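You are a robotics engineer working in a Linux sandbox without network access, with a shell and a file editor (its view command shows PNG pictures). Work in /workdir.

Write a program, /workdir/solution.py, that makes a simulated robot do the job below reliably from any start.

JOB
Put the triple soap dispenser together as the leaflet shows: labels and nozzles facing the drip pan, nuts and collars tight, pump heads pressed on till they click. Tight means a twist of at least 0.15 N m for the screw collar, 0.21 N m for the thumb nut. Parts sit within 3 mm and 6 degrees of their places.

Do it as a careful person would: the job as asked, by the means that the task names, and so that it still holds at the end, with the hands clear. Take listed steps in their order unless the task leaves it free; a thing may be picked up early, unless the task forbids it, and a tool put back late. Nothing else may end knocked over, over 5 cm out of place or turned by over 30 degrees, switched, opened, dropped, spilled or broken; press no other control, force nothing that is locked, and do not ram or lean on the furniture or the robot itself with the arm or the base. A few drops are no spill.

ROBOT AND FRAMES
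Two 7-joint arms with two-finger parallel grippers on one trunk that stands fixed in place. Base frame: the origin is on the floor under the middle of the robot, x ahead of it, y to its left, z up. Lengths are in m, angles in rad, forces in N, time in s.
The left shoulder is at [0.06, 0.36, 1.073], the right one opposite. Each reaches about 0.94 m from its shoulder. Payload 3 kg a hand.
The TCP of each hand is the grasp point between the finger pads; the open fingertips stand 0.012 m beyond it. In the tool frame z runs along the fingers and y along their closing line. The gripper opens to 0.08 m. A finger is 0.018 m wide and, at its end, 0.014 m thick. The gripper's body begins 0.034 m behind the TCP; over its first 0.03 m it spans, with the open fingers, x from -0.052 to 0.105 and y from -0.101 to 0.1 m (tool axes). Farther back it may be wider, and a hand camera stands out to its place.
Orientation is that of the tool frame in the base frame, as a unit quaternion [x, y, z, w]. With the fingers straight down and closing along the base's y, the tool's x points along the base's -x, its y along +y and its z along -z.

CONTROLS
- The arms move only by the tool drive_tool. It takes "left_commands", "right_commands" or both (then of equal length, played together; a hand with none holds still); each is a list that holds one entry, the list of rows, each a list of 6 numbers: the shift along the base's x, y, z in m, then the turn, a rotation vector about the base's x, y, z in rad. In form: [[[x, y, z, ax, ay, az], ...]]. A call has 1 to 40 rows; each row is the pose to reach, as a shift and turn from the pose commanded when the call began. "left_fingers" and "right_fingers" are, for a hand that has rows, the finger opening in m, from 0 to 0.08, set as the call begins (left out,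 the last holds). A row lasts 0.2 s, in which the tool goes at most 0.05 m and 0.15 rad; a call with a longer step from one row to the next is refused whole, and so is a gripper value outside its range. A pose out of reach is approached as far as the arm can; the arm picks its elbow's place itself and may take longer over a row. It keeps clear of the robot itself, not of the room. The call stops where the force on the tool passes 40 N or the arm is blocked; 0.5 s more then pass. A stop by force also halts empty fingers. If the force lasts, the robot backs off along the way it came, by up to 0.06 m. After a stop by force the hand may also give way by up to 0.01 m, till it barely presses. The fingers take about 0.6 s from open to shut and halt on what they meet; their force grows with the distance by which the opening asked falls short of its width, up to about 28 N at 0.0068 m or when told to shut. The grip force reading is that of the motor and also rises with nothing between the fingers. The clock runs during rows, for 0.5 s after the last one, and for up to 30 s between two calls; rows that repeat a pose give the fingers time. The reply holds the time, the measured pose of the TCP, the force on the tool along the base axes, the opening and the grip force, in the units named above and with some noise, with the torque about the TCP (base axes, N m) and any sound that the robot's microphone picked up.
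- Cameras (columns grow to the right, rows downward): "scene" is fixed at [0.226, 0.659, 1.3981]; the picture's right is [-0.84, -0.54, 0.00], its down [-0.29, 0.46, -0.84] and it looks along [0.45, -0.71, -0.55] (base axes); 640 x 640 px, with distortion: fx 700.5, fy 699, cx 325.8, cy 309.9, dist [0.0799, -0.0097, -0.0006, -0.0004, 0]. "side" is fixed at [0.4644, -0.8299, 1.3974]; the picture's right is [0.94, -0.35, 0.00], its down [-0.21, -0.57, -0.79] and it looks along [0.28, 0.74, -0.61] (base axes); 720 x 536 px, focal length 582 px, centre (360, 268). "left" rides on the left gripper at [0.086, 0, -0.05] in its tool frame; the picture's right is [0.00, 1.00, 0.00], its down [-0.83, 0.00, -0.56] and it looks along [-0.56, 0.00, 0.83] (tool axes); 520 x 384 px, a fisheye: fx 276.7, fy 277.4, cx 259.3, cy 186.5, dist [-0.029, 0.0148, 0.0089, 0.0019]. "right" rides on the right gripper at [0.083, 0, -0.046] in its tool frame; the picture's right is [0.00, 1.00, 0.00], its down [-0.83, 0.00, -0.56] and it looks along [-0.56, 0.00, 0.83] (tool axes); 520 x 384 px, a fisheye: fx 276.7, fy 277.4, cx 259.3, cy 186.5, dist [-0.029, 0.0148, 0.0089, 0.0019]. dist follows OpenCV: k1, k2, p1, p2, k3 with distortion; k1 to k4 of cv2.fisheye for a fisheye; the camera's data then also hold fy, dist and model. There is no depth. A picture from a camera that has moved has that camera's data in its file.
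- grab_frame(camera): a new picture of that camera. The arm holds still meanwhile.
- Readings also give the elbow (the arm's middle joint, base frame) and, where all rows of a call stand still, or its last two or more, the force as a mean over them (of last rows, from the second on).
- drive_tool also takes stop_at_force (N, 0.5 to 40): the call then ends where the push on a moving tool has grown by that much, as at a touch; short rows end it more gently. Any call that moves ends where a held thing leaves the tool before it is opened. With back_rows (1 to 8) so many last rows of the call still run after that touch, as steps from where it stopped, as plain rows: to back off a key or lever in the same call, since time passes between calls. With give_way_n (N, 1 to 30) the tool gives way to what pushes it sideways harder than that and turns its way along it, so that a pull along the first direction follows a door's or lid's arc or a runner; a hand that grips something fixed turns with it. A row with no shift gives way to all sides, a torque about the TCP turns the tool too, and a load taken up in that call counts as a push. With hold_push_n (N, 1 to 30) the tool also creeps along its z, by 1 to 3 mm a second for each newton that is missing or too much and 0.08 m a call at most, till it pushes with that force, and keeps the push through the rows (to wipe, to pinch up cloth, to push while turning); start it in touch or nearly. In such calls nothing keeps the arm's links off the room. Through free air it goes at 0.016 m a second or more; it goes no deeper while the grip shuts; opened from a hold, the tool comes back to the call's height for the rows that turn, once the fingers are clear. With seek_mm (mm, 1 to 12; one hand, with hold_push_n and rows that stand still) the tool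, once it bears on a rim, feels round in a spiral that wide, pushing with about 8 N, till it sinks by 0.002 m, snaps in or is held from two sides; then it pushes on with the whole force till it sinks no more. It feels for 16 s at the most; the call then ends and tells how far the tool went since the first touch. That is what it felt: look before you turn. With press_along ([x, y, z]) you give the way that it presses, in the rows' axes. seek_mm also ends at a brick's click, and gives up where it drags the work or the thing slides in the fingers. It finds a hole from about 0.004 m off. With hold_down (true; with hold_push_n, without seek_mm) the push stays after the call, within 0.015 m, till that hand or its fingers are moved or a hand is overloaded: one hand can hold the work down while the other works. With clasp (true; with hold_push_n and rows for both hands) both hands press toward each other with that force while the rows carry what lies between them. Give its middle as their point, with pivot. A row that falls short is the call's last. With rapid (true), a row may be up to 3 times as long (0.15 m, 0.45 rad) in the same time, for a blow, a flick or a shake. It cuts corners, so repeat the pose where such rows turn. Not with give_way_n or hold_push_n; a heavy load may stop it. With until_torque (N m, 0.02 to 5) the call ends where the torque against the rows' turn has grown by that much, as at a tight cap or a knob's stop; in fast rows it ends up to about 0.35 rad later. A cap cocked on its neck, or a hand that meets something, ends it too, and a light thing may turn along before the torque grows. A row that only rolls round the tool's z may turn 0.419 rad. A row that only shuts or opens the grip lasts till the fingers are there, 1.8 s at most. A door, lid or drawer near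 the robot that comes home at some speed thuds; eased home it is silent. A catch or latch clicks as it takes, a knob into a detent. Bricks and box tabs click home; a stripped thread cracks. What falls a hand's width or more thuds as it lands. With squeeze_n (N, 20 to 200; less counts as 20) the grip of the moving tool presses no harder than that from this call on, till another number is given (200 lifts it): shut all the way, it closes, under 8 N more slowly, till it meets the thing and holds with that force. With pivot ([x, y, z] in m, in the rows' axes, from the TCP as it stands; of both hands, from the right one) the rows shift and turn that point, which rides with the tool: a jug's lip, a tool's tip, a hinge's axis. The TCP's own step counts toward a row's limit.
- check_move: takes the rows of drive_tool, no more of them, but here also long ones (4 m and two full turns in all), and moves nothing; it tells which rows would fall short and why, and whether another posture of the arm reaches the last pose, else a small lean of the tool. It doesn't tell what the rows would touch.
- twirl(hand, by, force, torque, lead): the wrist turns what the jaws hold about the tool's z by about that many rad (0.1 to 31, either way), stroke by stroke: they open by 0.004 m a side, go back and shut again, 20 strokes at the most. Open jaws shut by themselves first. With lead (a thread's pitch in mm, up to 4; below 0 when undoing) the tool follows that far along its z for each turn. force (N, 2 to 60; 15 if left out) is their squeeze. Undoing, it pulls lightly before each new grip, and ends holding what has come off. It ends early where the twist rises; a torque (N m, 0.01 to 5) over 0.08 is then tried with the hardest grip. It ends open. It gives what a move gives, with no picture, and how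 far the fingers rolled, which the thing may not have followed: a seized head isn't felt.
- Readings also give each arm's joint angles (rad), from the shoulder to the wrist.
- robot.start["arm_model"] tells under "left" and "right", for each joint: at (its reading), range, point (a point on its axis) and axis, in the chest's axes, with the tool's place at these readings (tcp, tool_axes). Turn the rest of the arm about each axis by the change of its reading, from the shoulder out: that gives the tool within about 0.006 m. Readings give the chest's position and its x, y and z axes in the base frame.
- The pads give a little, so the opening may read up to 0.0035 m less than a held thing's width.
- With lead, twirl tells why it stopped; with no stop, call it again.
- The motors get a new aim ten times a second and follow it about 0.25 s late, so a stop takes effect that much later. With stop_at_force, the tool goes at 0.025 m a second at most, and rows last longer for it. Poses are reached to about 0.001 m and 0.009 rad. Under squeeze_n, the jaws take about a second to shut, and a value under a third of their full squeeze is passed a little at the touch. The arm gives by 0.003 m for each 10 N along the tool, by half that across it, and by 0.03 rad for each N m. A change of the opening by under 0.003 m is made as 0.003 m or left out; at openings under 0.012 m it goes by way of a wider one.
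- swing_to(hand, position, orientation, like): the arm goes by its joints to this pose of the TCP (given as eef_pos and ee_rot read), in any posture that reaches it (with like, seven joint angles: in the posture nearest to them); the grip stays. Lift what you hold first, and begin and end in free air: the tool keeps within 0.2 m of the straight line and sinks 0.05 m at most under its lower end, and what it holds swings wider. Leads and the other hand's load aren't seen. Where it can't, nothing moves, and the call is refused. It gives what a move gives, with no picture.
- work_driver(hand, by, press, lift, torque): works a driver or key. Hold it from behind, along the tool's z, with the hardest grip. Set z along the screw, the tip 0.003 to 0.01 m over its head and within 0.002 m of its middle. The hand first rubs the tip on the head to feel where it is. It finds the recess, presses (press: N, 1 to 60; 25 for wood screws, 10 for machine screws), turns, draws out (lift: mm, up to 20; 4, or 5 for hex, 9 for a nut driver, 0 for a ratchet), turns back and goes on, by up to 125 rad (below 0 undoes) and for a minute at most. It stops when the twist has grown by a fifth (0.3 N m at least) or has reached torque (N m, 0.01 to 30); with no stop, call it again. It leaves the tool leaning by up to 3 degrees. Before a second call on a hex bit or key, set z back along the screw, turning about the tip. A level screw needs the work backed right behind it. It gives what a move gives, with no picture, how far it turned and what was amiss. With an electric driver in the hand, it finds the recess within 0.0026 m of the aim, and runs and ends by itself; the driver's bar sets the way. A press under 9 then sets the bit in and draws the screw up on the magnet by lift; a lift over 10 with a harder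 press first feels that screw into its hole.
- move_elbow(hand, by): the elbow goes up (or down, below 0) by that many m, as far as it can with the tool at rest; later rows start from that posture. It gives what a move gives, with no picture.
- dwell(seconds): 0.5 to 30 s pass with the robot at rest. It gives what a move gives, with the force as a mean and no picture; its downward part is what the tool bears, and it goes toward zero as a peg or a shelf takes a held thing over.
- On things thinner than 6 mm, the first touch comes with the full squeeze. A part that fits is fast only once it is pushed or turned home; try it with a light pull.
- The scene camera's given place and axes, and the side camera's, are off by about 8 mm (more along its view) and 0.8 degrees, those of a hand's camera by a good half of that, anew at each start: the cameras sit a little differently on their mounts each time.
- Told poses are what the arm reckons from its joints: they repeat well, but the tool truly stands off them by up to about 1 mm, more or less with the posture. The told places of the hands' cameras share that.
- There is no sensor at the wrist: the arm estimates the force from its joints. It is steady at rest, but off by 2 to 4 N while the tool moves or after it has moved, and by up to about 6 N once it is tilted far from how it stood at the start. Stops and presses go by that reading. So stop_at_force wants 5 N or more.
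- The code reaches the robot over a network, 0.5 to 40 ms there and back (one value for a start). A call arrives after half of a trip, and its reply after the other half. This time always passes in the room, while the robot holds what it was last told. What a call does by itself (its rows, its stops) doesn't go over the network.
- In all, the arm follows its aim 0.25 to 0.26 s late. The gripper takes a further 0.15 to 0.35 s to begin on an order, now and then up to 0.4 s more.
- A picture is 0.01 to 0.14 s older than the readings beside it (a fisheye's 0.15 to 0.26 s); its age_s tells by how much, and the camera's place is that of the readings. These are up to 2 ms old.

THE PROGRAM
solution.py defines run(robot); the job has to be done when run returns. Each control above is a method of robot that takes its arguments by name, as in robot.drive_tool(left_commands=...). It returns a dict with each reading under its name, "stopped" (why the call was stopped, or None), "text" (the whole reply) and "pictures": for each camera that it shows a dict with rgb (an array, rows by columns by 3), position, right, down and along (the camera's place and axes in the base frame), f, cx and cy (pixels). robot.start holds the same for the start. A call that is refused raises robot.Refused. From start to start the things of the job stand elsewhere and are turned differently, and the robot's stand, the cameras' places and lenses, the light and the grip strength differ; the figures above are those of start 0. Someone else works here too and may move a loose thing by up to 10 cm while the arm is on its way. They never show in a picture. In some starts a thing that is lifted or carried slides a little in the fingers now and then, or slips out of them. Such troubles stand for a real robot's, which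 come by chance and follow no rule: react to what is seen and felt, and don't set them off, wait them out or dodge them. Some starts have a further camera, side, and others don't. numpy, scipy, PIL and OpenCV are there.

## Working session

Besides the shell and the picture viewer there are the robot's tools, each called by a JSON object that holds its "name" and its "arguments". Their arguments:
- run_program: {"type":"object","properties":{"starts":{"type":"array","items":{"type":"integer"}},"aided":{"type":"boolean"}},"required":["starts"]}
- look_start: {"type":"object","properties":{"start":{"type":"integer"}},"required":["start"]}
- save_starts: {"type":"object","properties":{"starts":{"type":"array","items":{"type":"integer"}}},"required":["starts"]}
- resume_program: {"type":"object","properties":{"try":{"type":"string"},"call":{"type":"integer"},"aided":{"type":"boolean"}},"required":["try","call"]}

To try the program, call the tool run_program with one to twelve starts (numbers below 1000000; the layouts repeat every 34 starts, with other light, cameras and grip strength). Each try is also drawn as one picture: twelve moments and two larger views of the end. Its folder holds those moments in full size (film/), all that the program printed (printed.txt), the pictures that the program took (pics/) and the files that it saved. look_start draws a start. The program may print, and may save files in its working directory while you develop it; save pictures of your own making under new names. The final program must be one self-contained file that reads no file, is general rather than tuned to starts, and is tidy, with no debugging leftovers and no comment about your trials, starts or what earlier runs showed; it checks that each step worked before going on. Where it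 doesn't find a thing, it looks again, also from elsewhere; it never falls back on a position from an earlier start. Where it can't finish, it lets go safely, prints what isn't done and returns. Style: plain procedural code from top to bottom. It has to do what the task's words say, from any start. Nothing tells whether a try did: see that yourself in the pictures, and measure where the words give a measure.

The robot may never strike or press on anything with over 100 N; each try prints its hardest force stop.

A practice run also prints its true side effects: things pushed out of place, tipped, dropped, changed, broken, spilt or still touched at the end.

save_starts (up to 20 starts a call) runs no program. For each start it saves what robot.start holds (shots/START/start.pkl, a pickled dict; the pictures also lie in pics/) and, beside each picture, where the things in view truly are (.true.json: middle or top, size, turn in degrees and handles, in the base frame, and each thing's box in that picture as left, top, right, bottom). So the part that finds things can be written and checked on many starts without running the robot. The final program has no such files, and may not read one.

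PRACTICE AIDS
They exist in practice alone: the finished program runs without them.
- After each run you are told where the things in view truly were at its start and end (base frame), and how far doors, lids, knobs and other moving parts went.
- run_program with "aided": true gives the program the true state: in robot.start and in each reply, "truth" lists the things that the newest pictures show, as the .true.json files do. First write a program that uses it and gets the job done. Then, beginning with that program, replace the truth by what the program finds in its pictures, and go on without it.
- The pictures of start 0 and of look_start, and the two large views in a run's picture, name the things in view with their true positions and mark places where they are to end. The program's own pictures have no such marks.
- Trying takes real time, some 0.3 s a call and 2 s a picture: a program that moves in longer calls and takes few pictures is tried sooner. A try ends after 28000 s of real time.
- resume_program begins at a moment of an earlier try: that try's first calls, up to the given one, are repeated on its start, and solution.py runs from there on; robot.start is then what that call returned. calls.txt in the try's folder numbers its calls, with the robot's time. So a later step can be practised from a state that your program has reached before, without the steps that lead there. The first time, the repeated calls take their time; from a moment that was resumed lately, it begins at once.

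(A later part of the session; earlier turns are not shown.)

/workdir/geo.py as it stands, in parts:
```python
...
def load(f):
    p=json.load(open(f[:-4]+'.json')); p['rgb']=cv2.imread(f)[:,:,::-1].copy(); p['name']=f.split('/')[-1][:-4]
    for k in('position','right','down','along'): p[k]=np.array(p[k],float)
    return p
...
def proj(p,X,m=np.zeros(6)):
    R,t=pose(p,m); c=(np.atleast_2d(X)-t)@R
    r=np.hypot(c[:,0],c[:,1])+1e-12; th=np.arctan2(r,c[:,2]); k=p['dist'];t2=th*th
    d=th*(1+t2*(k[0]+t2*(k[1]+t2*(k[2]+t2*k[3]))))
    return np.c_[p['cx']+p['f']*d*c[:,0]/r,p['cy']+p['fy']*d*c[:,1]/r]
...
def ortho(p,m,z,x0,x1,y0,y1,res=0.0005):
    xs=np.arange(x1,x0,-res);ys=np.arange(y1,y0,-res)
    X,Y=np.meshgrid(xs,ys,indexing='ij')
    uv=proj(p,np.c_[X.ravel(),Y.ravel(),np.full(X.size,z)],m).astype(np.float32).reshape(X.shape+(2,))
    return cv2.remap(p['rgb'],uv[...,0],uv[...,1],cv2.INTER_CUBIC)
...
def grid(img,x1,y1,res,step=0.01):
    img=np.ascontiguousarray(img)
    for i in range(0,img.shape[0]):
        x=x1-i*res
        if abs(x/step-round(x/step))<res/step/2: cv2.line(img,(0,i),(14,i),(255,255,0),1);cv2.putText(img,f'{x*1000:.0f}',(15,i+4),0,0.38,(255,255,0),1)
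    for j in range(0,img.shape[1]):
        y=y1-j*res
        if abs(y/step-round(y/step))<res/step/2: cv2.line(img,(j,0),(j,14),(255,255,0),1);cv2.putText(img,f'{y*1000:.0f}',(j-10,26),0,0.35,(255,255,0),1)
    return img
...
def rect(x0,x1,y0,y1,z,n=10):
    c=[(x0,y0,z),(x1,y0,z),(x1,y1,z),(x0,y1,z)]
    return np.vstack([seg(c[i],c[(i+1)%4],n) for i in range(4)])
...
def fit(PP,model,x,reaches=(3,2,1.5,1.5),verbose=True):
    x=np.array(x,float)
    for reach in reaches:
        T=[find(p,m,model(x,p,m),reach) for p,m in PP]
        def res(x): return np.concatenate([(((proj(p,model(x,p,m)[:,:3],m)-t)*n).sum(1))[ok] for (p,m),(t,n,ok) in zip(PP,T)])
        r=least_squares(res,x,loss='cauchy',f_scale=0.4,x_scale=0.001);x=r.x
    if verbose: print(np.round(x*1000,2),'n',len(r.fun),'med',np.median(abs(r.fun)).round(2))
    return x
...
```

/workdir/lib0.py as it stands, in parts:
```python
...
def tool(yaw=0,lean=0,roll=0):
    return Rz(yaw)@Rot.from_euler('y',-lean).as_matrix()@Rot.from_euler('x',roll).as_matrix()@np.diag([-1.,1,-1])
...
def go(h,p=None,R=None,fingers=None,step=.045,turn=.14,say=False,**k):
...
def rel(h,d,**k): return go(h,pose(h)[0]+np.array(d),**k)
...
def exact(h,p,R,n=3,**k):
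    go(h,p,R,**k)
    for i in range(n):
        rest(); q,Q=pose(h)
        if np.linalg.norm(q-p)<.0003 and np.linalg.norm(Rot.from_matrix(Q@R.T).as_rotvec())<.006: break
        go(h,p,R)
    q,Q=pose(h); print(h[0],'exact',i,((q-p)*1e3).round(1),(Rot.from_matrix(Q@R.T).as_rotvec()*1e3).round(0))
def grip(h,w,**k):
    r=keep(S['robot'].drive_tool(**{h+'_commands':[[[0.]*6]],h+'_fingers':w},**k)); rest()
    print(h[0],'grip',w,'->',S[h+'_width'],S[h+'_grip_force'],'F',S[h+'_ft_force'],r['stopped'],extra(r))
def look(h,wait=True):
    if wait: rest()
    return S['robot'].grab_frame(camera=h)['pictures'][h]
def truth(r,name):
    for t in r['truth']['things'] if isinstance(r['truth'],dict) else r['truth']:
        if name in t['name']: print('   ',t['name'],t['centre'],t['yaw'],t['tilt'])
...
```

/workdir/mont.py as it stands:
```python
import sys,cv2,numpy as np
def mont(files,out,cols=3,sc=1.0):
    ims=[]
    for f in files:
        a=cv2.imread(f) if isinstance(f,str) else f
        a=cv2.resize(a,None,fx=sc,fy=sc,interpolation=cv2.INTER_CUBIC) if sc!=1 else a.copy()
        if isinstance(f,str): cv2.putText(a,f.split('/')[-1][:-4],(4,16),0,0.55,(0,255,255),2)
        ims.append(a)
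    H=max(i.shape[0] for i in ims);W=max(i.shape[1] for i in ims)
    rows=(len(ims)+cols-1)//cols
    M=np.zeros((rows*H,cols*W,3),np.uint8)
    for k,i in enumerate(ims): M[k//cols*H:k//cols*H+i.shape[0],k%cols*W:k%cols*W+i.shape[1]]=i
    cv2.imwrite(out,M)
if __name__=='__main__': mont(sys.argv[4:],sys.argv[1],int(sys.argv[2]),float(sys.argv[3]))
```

View /workdir/v/a.png

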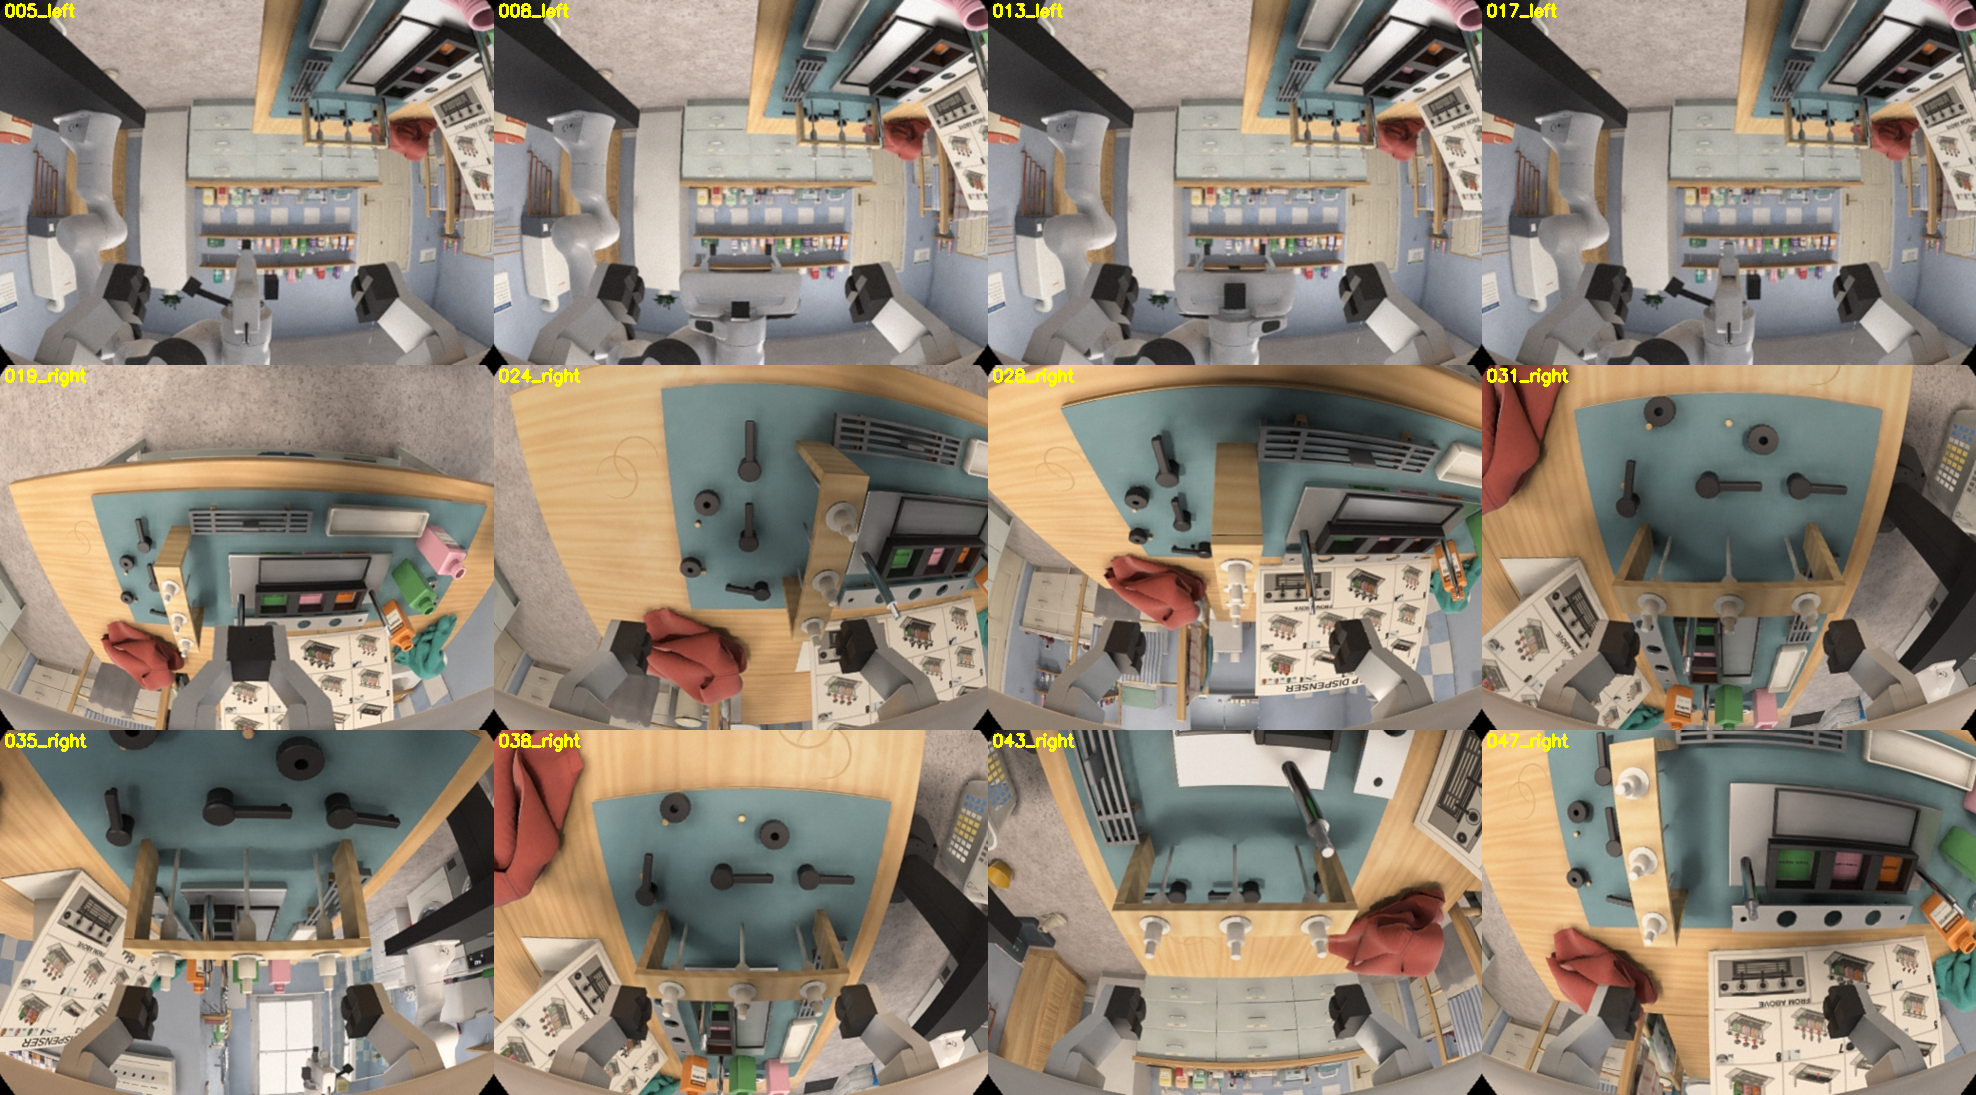

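```bash
cd /workdir && cat >> geo.py <<'E'
def plane(p,m,o,u,v,ur,vr,res,step=0.01):
    us=np.arange(ur[0],ur[1],res);vs=np.arange(vr[1],vr[0],-res)
    V,U=np.meshgrid(vs,us,indexing='ij')
    X=np.array(o)+U.reshape(-1,1)*np.array(u)+V.reshape(-1,1)*np.array(v)
    uv=proj(p,X,m).astype(np.float32).reshape(U.shape+(2,))
    a=np.ascontiguousarray(cv2.remap(p['rgb'],uv[...,0],uv[...,1],cv2.INTER_CUBIC)[:,:,::-1])
    for j,x in enumerate(us):
        if abs(x/step-round(x/step))<res/step/2: a[::6,j]=(0,255,255);cv2.putText(a,f'{x*1000:.0f}',(j-10,12),0,0.35,(0,0,255),1)
    for i,x in enumerate(vs):
        if abs(x/step-round(x/step))<res/step/2: a[i,::6]=(0,255,255);cv2.putText(a,f'{x*1000:.0f}',(0,i+4),0,0.35,(0,0,255),1)
    return a
E
python3 - <<'E'
from geo import *
from mont import mont
ml=np.load('v/m004left.npy');mr=np.load('v/m004right.npy')
L=lambda n:load(f'runs/005_start1/pics/{n}.png')
o=[plane(L('005_left'),ml,[.5,-.12,1.05],[-1,0,0],[0,0,1],(-.12,.13),(-.02,.17),.0004,.02),
plane(L('008_left'),ml,[.5,-.12+.085,1.05],[-1,0,0],[0,0,1],(-.12,.13),(-.02,.17),.0004,.02),
plane(L('013_left'),ml,[.5,-.12+.05,1.05],[-1,0,0],[0,0,1],(-.12,.13),(-.02,.17),.0004,.02),
plane(L('013_left'),ml,[.5,-.12+.01,1.05],[-1,0,0],[0,0,1],(-.12,.13),(-.02,.17),.0004,.02),
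plane(L('035_right'),mr,[0,-.223,0],[1,0,0],[0,0,1],(.6,.85),(.73,.92),.0004),
plane(L('035_right'),mr,[0,-.223,0],[1,0,0],[0,0,1],(.69,.75),(.82,.895),.00016,.005)]
mont(o,'v/a.png',3)
E
```

```text
(no output)
```

View /workdir/v/a.png

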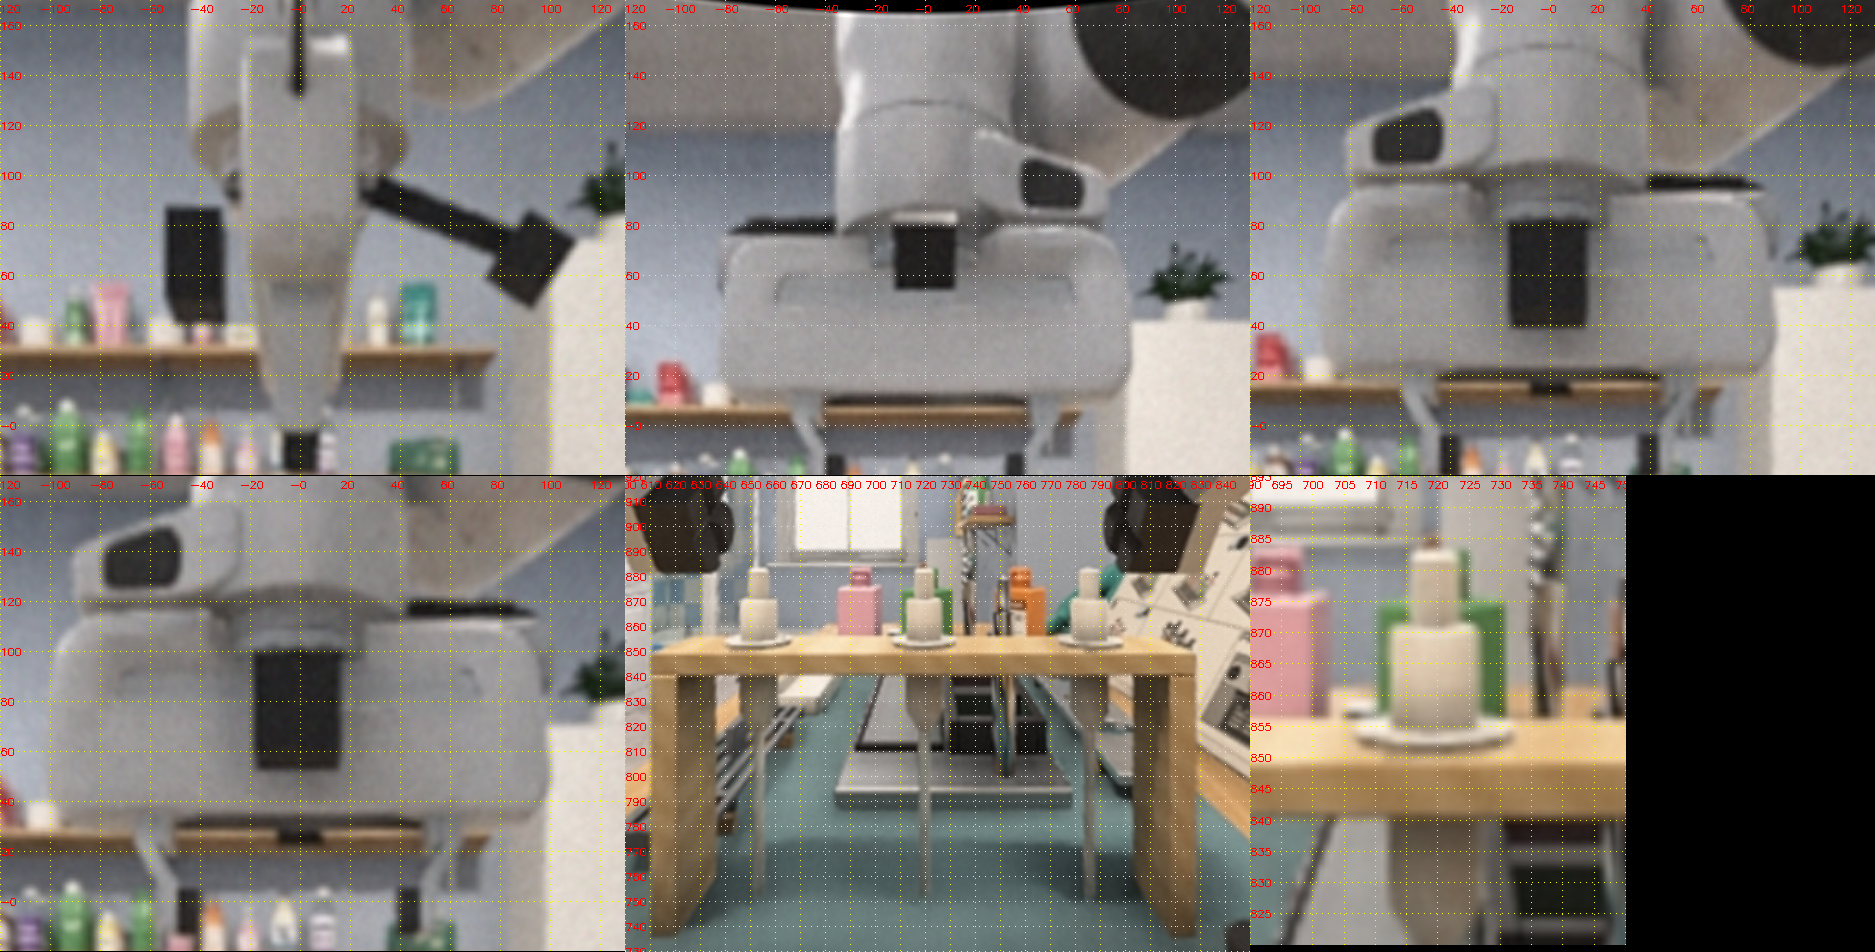

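```bash
cd /workdir
P=runs/005_start1/pics; L=($P/*left.png); R=($P/*right.png); python3 mont.py v/a.png 5 0.76 ${R[@]:9:13} ${L[@]:5:7}
```

```text
(no output)
```

View /workdir/v/a.png

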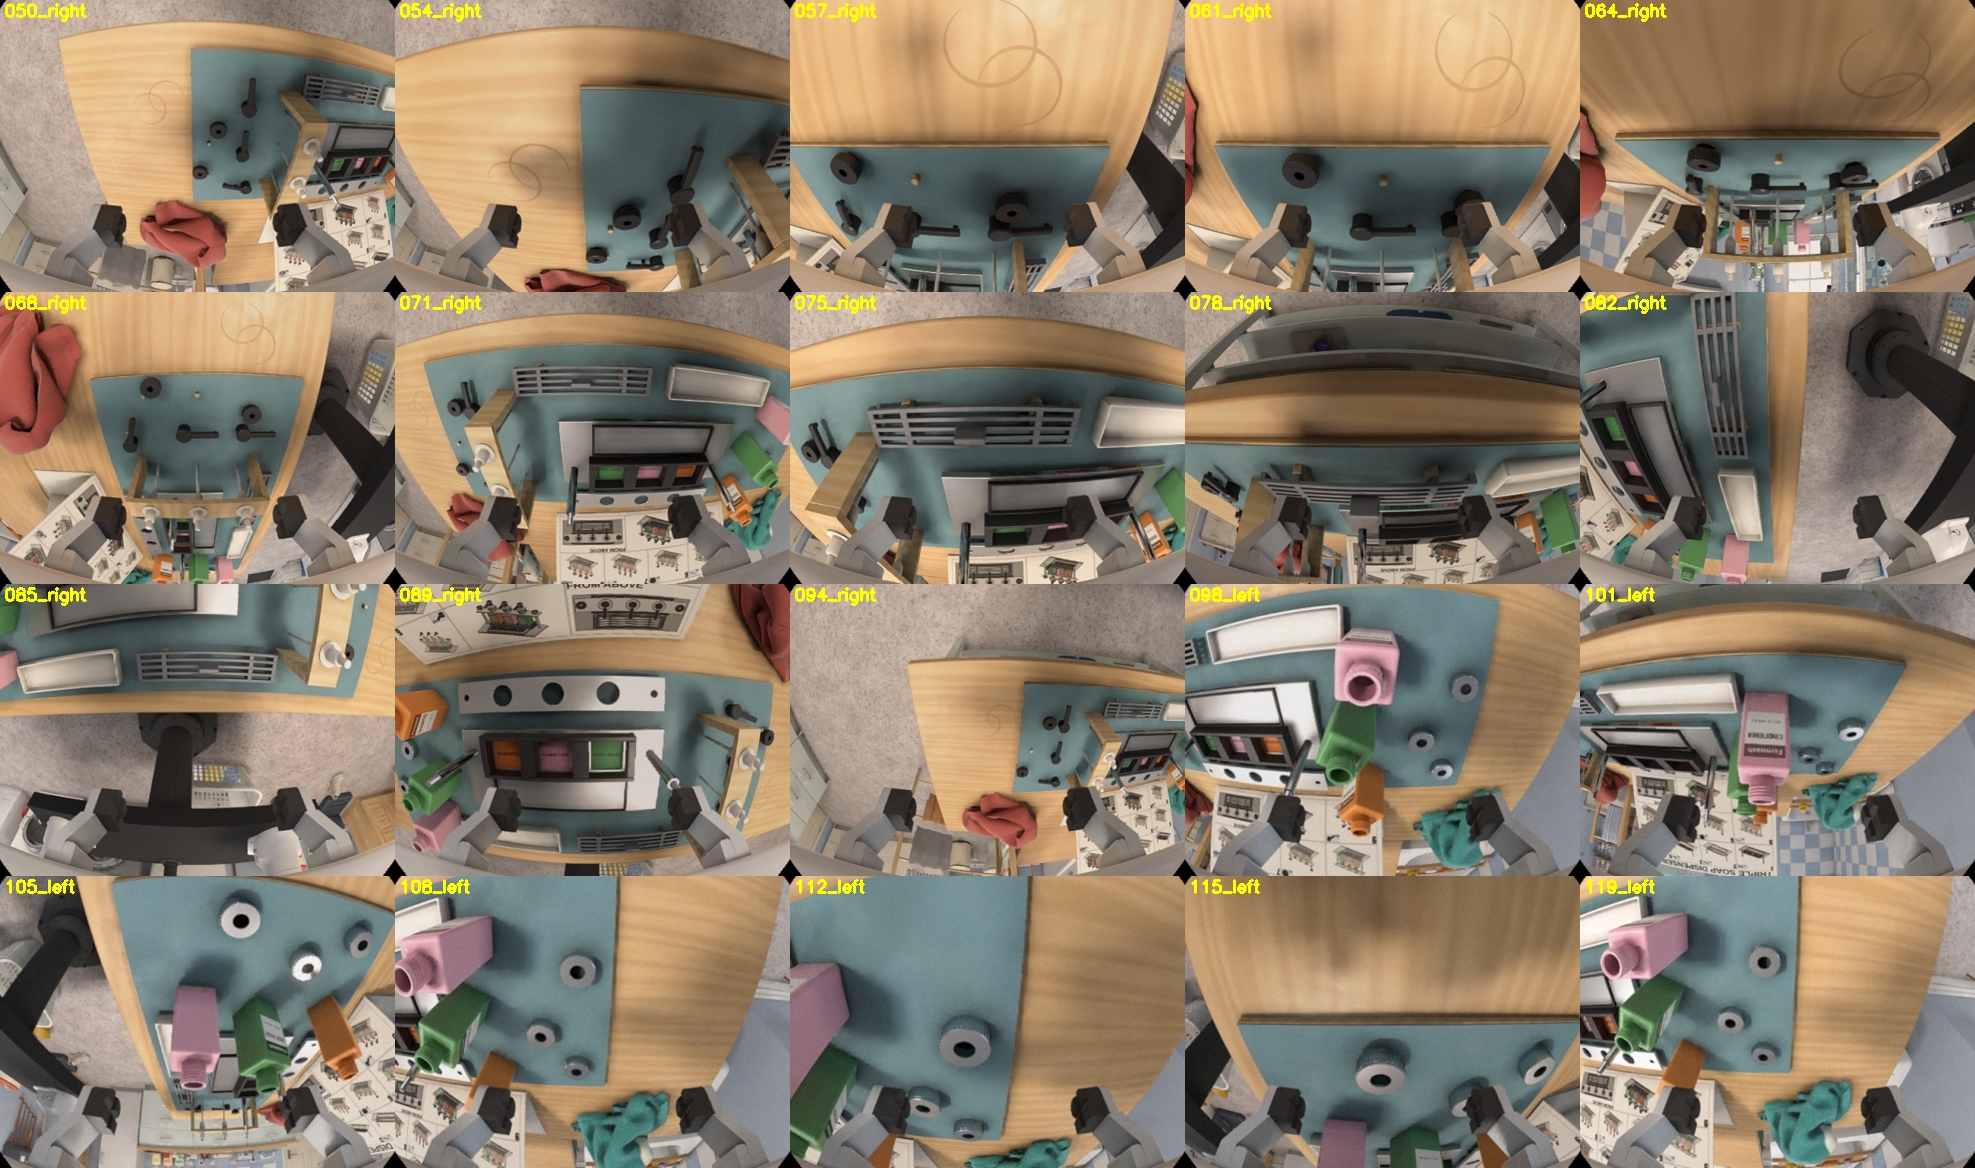

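```bash
cd /workdir && python3 - <<'E'
from geo import *
from mont import mont
ml=np.load('v/m004left.npy');mr=np.load('v/m004right.npy')
L=lambda n:(load(f'runs/005_start1/pics/{n}.png'),ml if 'left' in n else mr)
o=[plane(*L('061_right'),[0,0,.770],[1,0,0],[0,1,0],(.67,.76),(-.32,-.26),.00015,.005),
plane(*L('064_right'),[0,-.29,0],[1,0,0],[0,0,1],(.67,.76),(.73,.79),.00015,.005),
plane(*L('061_right'),[0,0,.766],[1,0,0],[0,1,0],(.76,.85),(-.39,-.33),.00015,.005),
plane(*L('112_left'),[0,0,.766],[1,0,0],[0,1,0],(.63,.72),(.31,.37),.00015,.005),
plane(*L('075_right'),[0,0,.773],[0,1,0],[1,0,0],(-.21,-.09),(.565,.645),.0002),
plane(*L('078_right'),[.585,0,0],[0,1,0],[0,0,1],(-.21,-.09),(.74,.82),.0002),
plane(*L('101_left'),[.611,0,0],[0,1,0],[0,0,1],(.14,.32),(.75,.87),.0003),
plane(*L('101_left'),[.635,0,0],[0,1,0],[0,0,1],(.18,.27),(.82,.88),.00015,.005),
plane(*L('098_left'),[0,0,.865],[1,0,0],[0,1,0],(.59,.68),(.195,.255),.00015,.005)]
mont(o,'v/a.png',3)
PP=[L(n) for n in('071_right','075_right','082_right','085_right','089_right','047_right','024_right')]
print('grate');fit(PP,lambda x,p,m:rect(*x,n=20),[.585,.625,-.2045,-.0235,.773])
PP=[L(n) for n in('019_right','050_right','068_right','085_right','089_right','094_right','098_left','101_left','105_left','108_left','119_left')]
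p,m=L('019_right')
o=[grid(ortho(p,m,.749,.45,1.0,-.55,.55,.0007),1.0,.55,.0007,.05)[:,:,::-1]]
mont(o,'v/b.png',1)
E
```

```text
grate
[ 588.37  624.27 -205.13  -24.7   768.69] n 448 med 0.19
```

View /workdir/v/a.png

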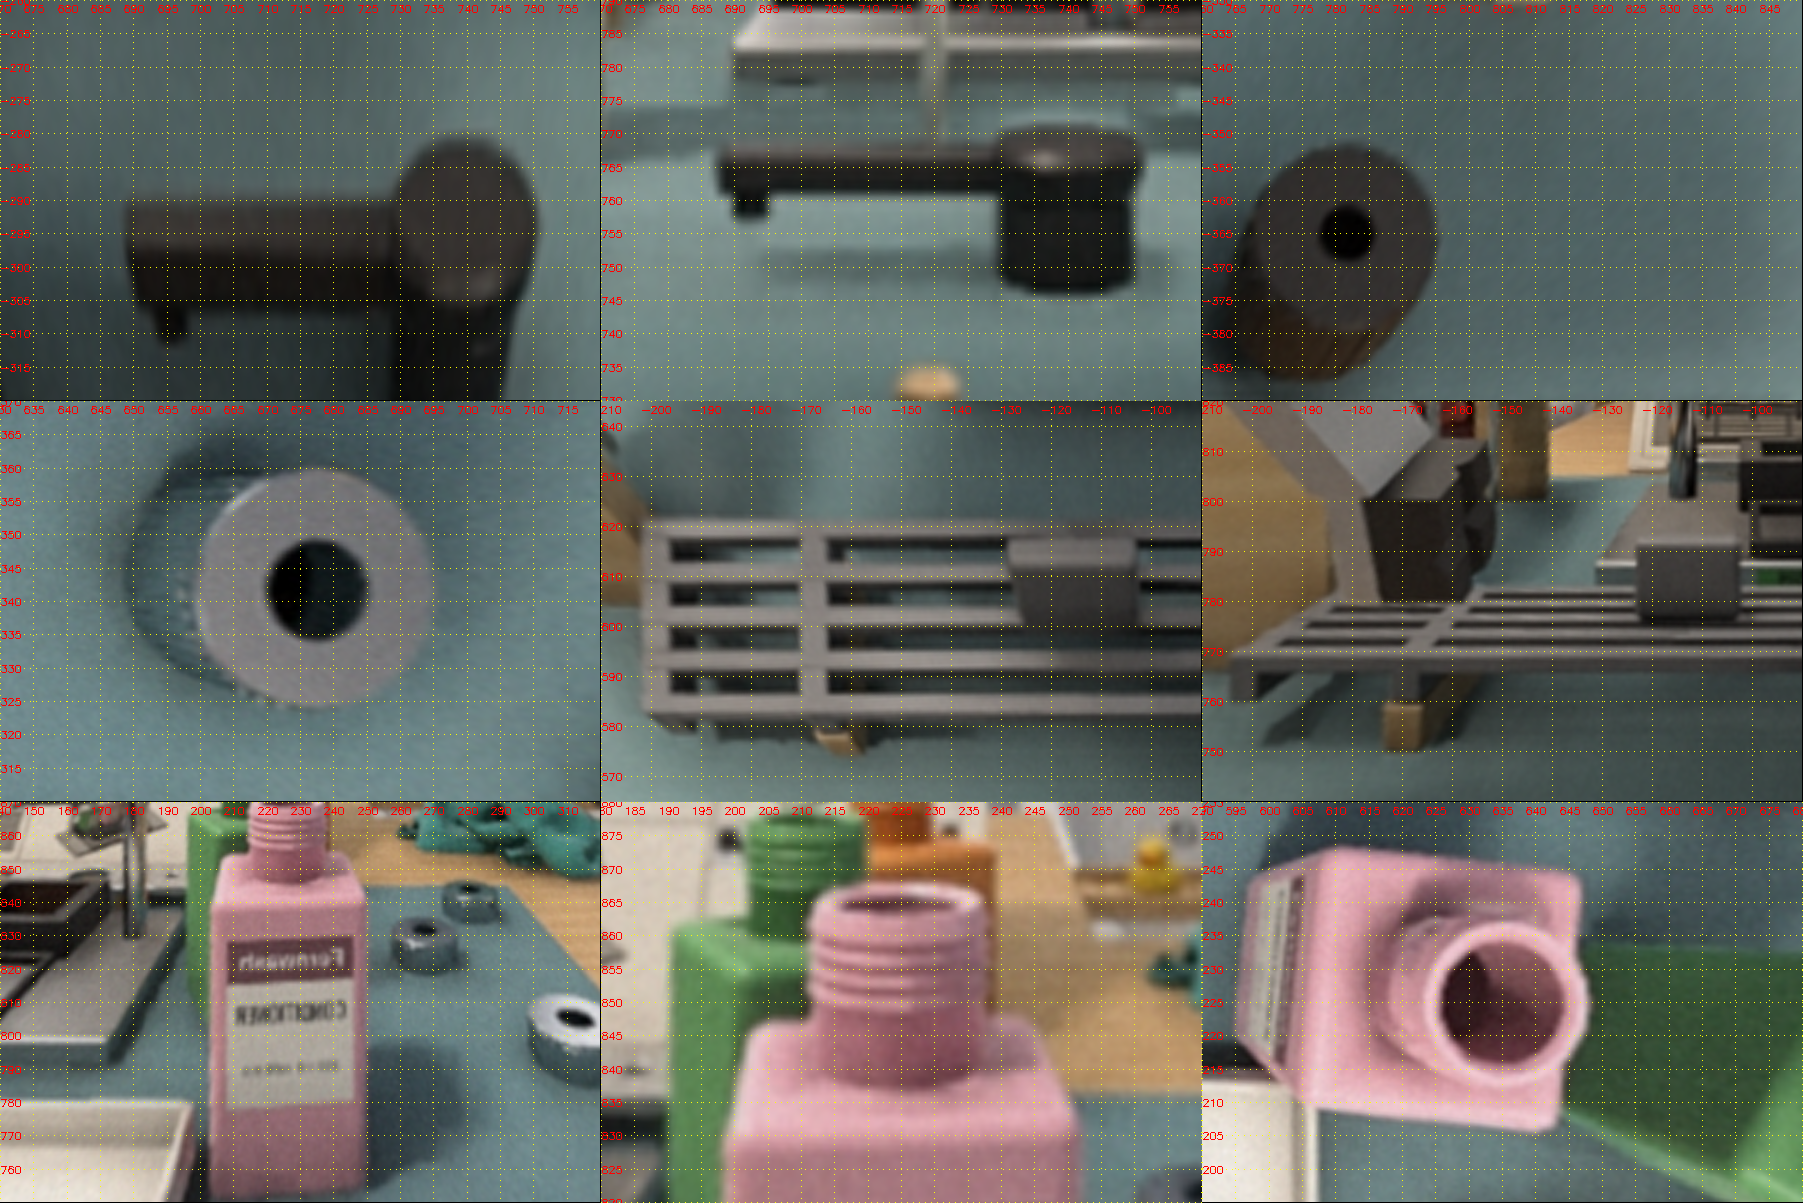

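View /workdir/v/b.png

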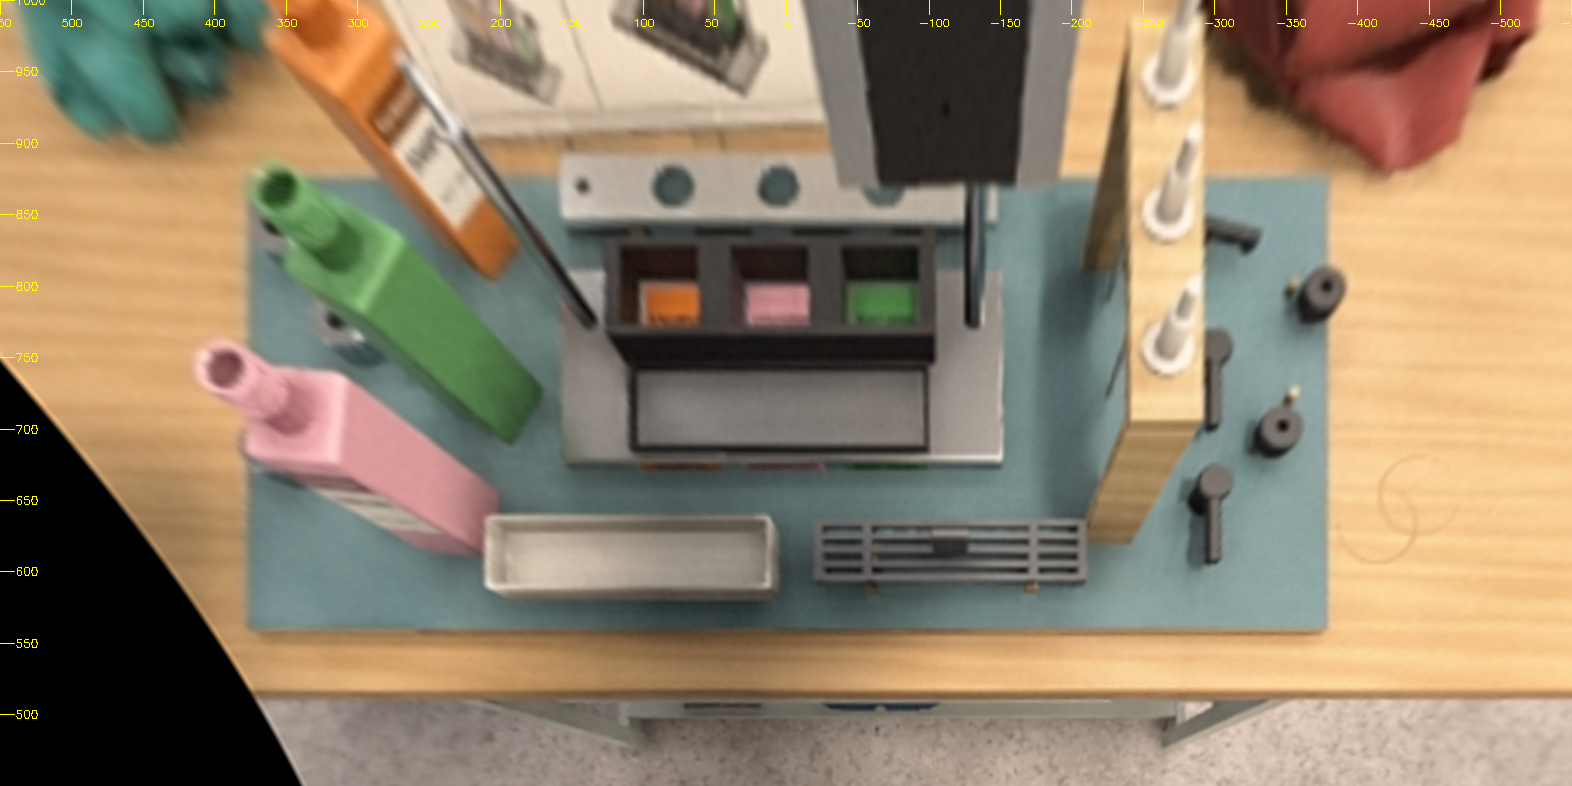

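```bash
cd /workdir
cat > e.py <<'E'
def main(robot):
    pi=np.pi; A=np.array
    h='right'; R=tool(pi/2)
    go('left',[.5,.42,1.05],tool(0))
    go(h,[.605,.1,.92],R,fingers=.07); exact(h,[.6047,.0995,.80],R); look(h)
    go(h,[.6047,.0995,.763],R,step=.02,say=True); grip(h,0)
    go(h,[.605,.1,.82],R,say=True); look(h)
    exact(h,[.7026,-.0006,.79],R); look(h)
    go(h,[.7026,-.0006,.770],R,stop_at_force=6,say=True); grip(h,.056); 
    go(h,[.7026,0,.87],R); look(h)
    go(h,[.62,-.114,.92],tool(-pi/2),fingers=.03); R=tool(-pi/2); exact(h,[.6047,-.1145,.81],R); look(h)
    go(h,[.6047,-.1145,.784],R,step=.02,say=True); grip(h,0)
    go(h,[.605,-.114,.82],R,say=True); look(h)
    exact(h,[.7026,-.0006,.812],R); look(h)
    go(h,[.7026,-.0006,.78],R,stop_at_force=6,say=True); grip(h,.02)
    go(h,[.7026,0,.92],R); look(h); truth(S,'drip')
    go(h,[.5,-.42,1.05],tool(0))
    h='left'; R=tool(pi,-np.radians(23)); z=R[:,2]; c=A([.8483,.0343,.764])
    go(h,[.72,.05,1.0],R,fingers=.056); go(h,c-z*.12,R); look(h); exact(h,c-z*.03,R); look(h); robot.grab_frame(camera='side')
    go(h,c-z*.008,R,stop_at_force=8,say=True); grip(h,0); look(h); truth(S,'bar')
    rel(h,[0,0,.03],step=.015,say=True); look(h); truth(S,'bar')
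    rel(h,[0,0,.13],say=True); go(h,[.592,.035,.93],R); look(h); truth(S,'bar')
    c=A([.592,-.114+.035+.015,.762])-z*.008
    go(h,c+[0,0,.16],R); go(h,c+[0,0,.01],R); go(h,c-[0,0,.01],R,stop_at_force=6,say=True); grip(h,.056); rel(h,-z*.04,step=.02); rel(h,[0,0,.1]); look(h); truth(S,'bar')
    go(h,[.6,.05,1.0],tool(0)); look(h)
E
cat lib0.py e.py > solution.py
```

```text
(no output)
```

{"name": "run_program", "arguments": {"starts": [1], "aided": true}}

```text
start 1: the program ran to its end; ended at 117 s after 102 calls; force stops 0; side effects: dsp drip is still touched; picture: runs/006_start1/film.png
truly, at the start (base frame, m): shampoo flask middle [0.834, 0.21, 0.807], turned -37.0 degrees; dip tube pump middle [0.654, -0.223, 0.818], turned -90.0 degrees; conditioner flask middle [0.635, 0.225, 0.807], turned -96.0 degrees; dip tube pump middle [0.72, -0.223, 0.818], turned -90.0 degrees; body wash flask middle [0.719, 0.2, 0.807], turned 150.0 degrees; dip tube pump middle [0.786, -0.223, 0.818], turned -90.0 degrees; lock bar middle [0.848, 0.0, 0.764], turned -90.0 degrees; drip pan middle [0.605, 0.1, 0.758], turned -90.0 degrees; drip grate middle [0.605, -0.114, 0.773], turned -90.0 degrees; screw collar middle [0.677, 0.342, 0.757], turned -131.0 degrees; pump head middle [0.63, -0.29, 0.759], turned -90.0 degrees; screw collar middle [0.761, 0.294, 0.757], turned -27.0 degrees; pump head middle [0.72, -0.29, 0.759], turned -90.0 degrees; screw collar middle [0.824, 0.336, 0.757], turned -29.0 degrees; pump head middle [0.822, -0.289, 0.759], turned -15.0 degrees; thumb nut middle [0.689, -0.336, 0.757], turned 31.0 degrees
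truly, at the end (base frame, m): shampoo flask middle [0.834, 0.21, 0.807], turned -37.0 degrees; dip tube pump middle [0.654, -0.223, 0.818], turned -90.0 degrees; conditioner flask middle [0.635, 0.225, 0.807], turned -96.0 degrees; dip tube pump middle [0.72, -0.223, 0.818], turned -90.0 degrees; body wash flask middle [0.719, 0.2, 0.807], turned 150.0 degrees; dip tube pump middle [0.786, -0.223, 0.818], turned -90.0 degrees; lock bar middle [0.847, 0.006, 0.764], turned -92.0 degrees; drip pan middle [0.503, -0.419, 1.03], turned 0.0 degrees; drip grate middle [0.502, -0.419, 1.039], turned -1.0 degrees; screw collar middle [0.677, 0.342, 0.757], turned -131.0 degrees; pump head middle [0.63, -0.29, 0.759], turned -90.0 degrees; screw collar middle [0.761, 0.294, 0.757], turned -27.0 degrees; pump head middle [0.72, -0.29, 0.759], turned -90.0 degrees; screw collar middle [0.824, 0.336, 0.757], turned -29.0 degrees; pump head middle [0.822, -0.29, 0.759], turned -15.0 degrees; thumb nut middle [0.689, -0.336, 0.757], turned 31.0 degrees
ight hand): the force on the tool changed by as much as was asked; the commanded pose now lies on the row's line, as far along as the tool got ["stopped in row 1 (right hand): the force on the tool changed by as much as was asked; the commanded pose now lies on the row's line, as far along as the tool got"]
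r grip 0.056 -> 0.0557 0.0 F [-0.7, -0.3, 1.2] None []
r exact 2 [ 0.  -0.3  0.3] [ 1.  1. -0.]
r to [ 0.6047 -0.1145  0.784 ] err [ 0.4 -0.2 -0.3] [ 0. -6. -0.] F [0.1, -0.7, 1.1] w 0.0296 None []
r grip 0 -> 0.0052 31.1 F [0.1, -0.8, 0.8] None []
r to [ 0.605 -0.114  0.82 ] err [-0.3  0.3  0.1] [ 1.  4. -0.] F [-1.1, -0.3, 0.1] w 0.0052 None []
r exact 2 [ 0.1  0.5 -0.3] [ 4.  1. -0.]
r to [ 7.026e-01 -6.000e-04  7.800e-01] err [ 0.5  1.  15.8] [ 4.  1. -0.] F [-0.4, -1.3, -0.1] w 0.0052 stopped in row 1 (right hand): the force on the tool changed by as much as was asked; the commanded pose now lies on the row's line, as far along as the tool got ["stopped in row 1 (right hand): the force on the tool changed by as much as was asked; the commanded pose now lies on the row's line, as far along as the tool got"]
r grip 0.02 -> 0.0157 0.1 F [-0.5, -1.2, -0.1] None []
    drip pan [0.702, -0.002, 0.9] -90.0 1
    drip grate [0.701, 0.0, 0.909] -90.0 1
l exact 2 [ 0.   0.7 -0.4] [-5. -1. -3.]
l to [0.8452 0.0343 0.7714] err [-1.3 -0.4 -0.6] [3. 1. 5.] F [-1.8, 0.7, 0.0] w 0.056 None []
l grip 0 -> 0.0403 30.9 F [-0.8, -0.5, -0.3] None []
    lock bar [0.848, -0.001, 0.764] -90.0 0
l to [0.8449 0.0341 0.8013] err [-0.8  0.1 -0.3] [2. 2. 0.] F [-0.4, 0.4, -3.2] w 0.0403 None []
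    lock bar [0.848, -0.001, 0.793] -90.0 0
l to [0.8442 0.0343 0.9308] err [0.4 0.2 1.2] [-6. -8. -1.] F [-0.9, 0.1, -1.4] w 0.0 stopped in row 3 (left hand): the held thing left the tool; the commanded pose is now the measured one ['stopped in row 3 (left hand): the held thing left the tool; the commanded pose is now the measured one']
    lock bar [0.847, 0.006, 0.764] -92.0 0
l to [ 0.5889 -0.064   0.7594] err [ 0.5  0.4 14.7] [ 2. -1. -2.] F [-1.7, 1.0, 0.3] w 0.0 stopped in row 1 (left hand): the force on the tool changed by as much as was asked; the commanded pose now lies on the row's line, as far along as the tool got ["stopped in row 1 (left hand): the force on the tool changed by as much as was asked; the commanded pose now lies on the row's line, as far along as the tool got"]
l grip 0.056 -> 0.0563 0.1 F [-1.0, 1.3, -0.3] None []
    lock bar [0.847, 0.006, 0.764] -92.0 0
```

```bash
cd /workdir && cut -c1-150 runs/006_start1/printed.txt | head -8; cat runs/006_start1/calls.txt | tr '\n' ';' | cut -c1-2600; P=runs/006_start1/pics; L=($P/*left.png); R=($P/*right.png); python3 mont.py v/a.png 5 0.76 ${R[@]:1:8} ${L[@]:1:7}
```

```text
r exact 1 [-0.2 -0.1 -0.1] [0. 3. 3.]
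r to [0.6047 0.0995 0.763 ] err [1.1 0.3 0.5] [0. 3. 3.] F [-1.5, -1.7, 1.9] w 0.0699 None []
r grip 0 -> 0.0487 30.8 F [0.3, -0.9, 1.9] None []
r to [0.605 0.1   0.82 ] err [-0.3 -0.5 -1.1] [ 0.  0. -3.] F [0.2, 0.4, -0.7] w 0.0487 None []
r to [ 7.026e-01 -6.000e-04  7.900e-01] err [-3.5  4.6  2.1] [ 3. -0. 20.] F [-8.2, 5.2, 3.8] w 0.0484 None []
r to [ 7.026e-01 -6.000e-04  7.900e-01] err [-3.5  4.6  1.9] [ 7. -1. 11.] F [-17.7, 8.6, 10.0] w 0.0484 None []
r to [ 7.026e-01 -6.000e-04  7.900e-01] err [ 6.1 -7.9 -1.7] [ -7.  -1. -20.] F [-6.7, 0.9, 3.5] w 0.0484 None []
r exact 2 [ 0.9 -0.9 -1.9] [-7.  4. -6.]
1 2.3 s drive_tool;2 6.0 s drive_tool;3 7.8 s drive_tool;4 8.8 s dwell;5 9.6 s drive_tool;6 10.6 s dwell;7 11.6 s dwell;8 11.6 s grab_frame;9 12.5 s drive_tool;10 14.1 s drive_tool;11 15.1 s dwell;12 16.0 s drive_tool;13 17.1 s dwell;14 17.1 s grab_frame;15 18.4 s drive_tool;16 19.4 s dwell;17 20.1 s drive_tool;18 21.1 s dwell;19 21.8 s drive_tool;20 22.8 s dwell;21 23.6 s drive_tool;22 24.6 s dwell;23 24.6 s grab_frame;24 25.8 s drive_tool;25 27.2 s drive_tool;26 28.2 s dwell;27 29.1 s drive_tool;28 30.1 s dwell;29 30.2 s grab_frame;30 34.7 s drive_tool;31 35.8 s drive_tool;32 36.9 s drive_tool;33 37.9 s dwell;34 38.6 s drive_tool;35 39.6 s dwell;36 40.3 s drive_tool;37 41.4 s dwell;38 42.1 s drive_tool;39 43.1 s dwell;40 43.1 s grab_frame;41 44.0 s drive_tool;42 45.1 s drive_tool;43 46.1 s dwell;44 47.0 s drive_tool;45 48.0 s dwell;46 48.0 s grab_frame;47 49.3 s drive_tool;48 50.3 s dwell;49 51.0 s drive_tool;50 52.0 s dwell;51 52.7 s drive_tool;52 53.7 s dwell;53 54.5 s drive_tool;54 55.5 s dwell;55 55.5 s grab_frame;56 57.2 s drive_tool;57 62.7 s drive_tool;58 63.7 s dwell;59 64.8 s drive_tool;60 65.8 s dwell;61 65.8 s grab_frame;62 69.5 s drive_tool;63 74.7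 s drive_tool;64 75.8 s drive_tool;65 77.3 s drive_tool;66 78.3 s dwell;67 78.3 s grab_frame;68 80.2 s drive_tool;69 81.2 s dwell;70 81.9 s drive_tool;71 82.9 s dwell;72 83.6 s drive_tool;73 84.7 s dwell;74 86.1 s drive_tool;75 87.1 s dwell;76 87.1 s grab_frame;77 87.1 s grab_frame;78 88.5 s drive_tool;79 90.1 s drive_tool;80 91.1 s dwell;81 92.2 s dwell;82 92.2 s grab_frame;83 93.3 s drive_tool;84 94.3 s dwell;85 94.3 s grab_frame;86 95.7 s drive_tool;87 98.1 s drive_tool;88 99.1 s dwell;89 99.1 s grab_frame;90 101.0 s drive_tool;91 102.5 s drive_tool;92 103.6 s drive_tool;93 105.7 s drive_tool;94 106.7 s dwell;95 107.8 s drive_tool;96 108.9 s drive_tool;97 109.9 s dwell;98 109.9 s grab_frame;99 114.4 s drive_tool;100 115.5 s drive_tool;101 116.5 s dwell;102 116.5 s grab_frame;
```

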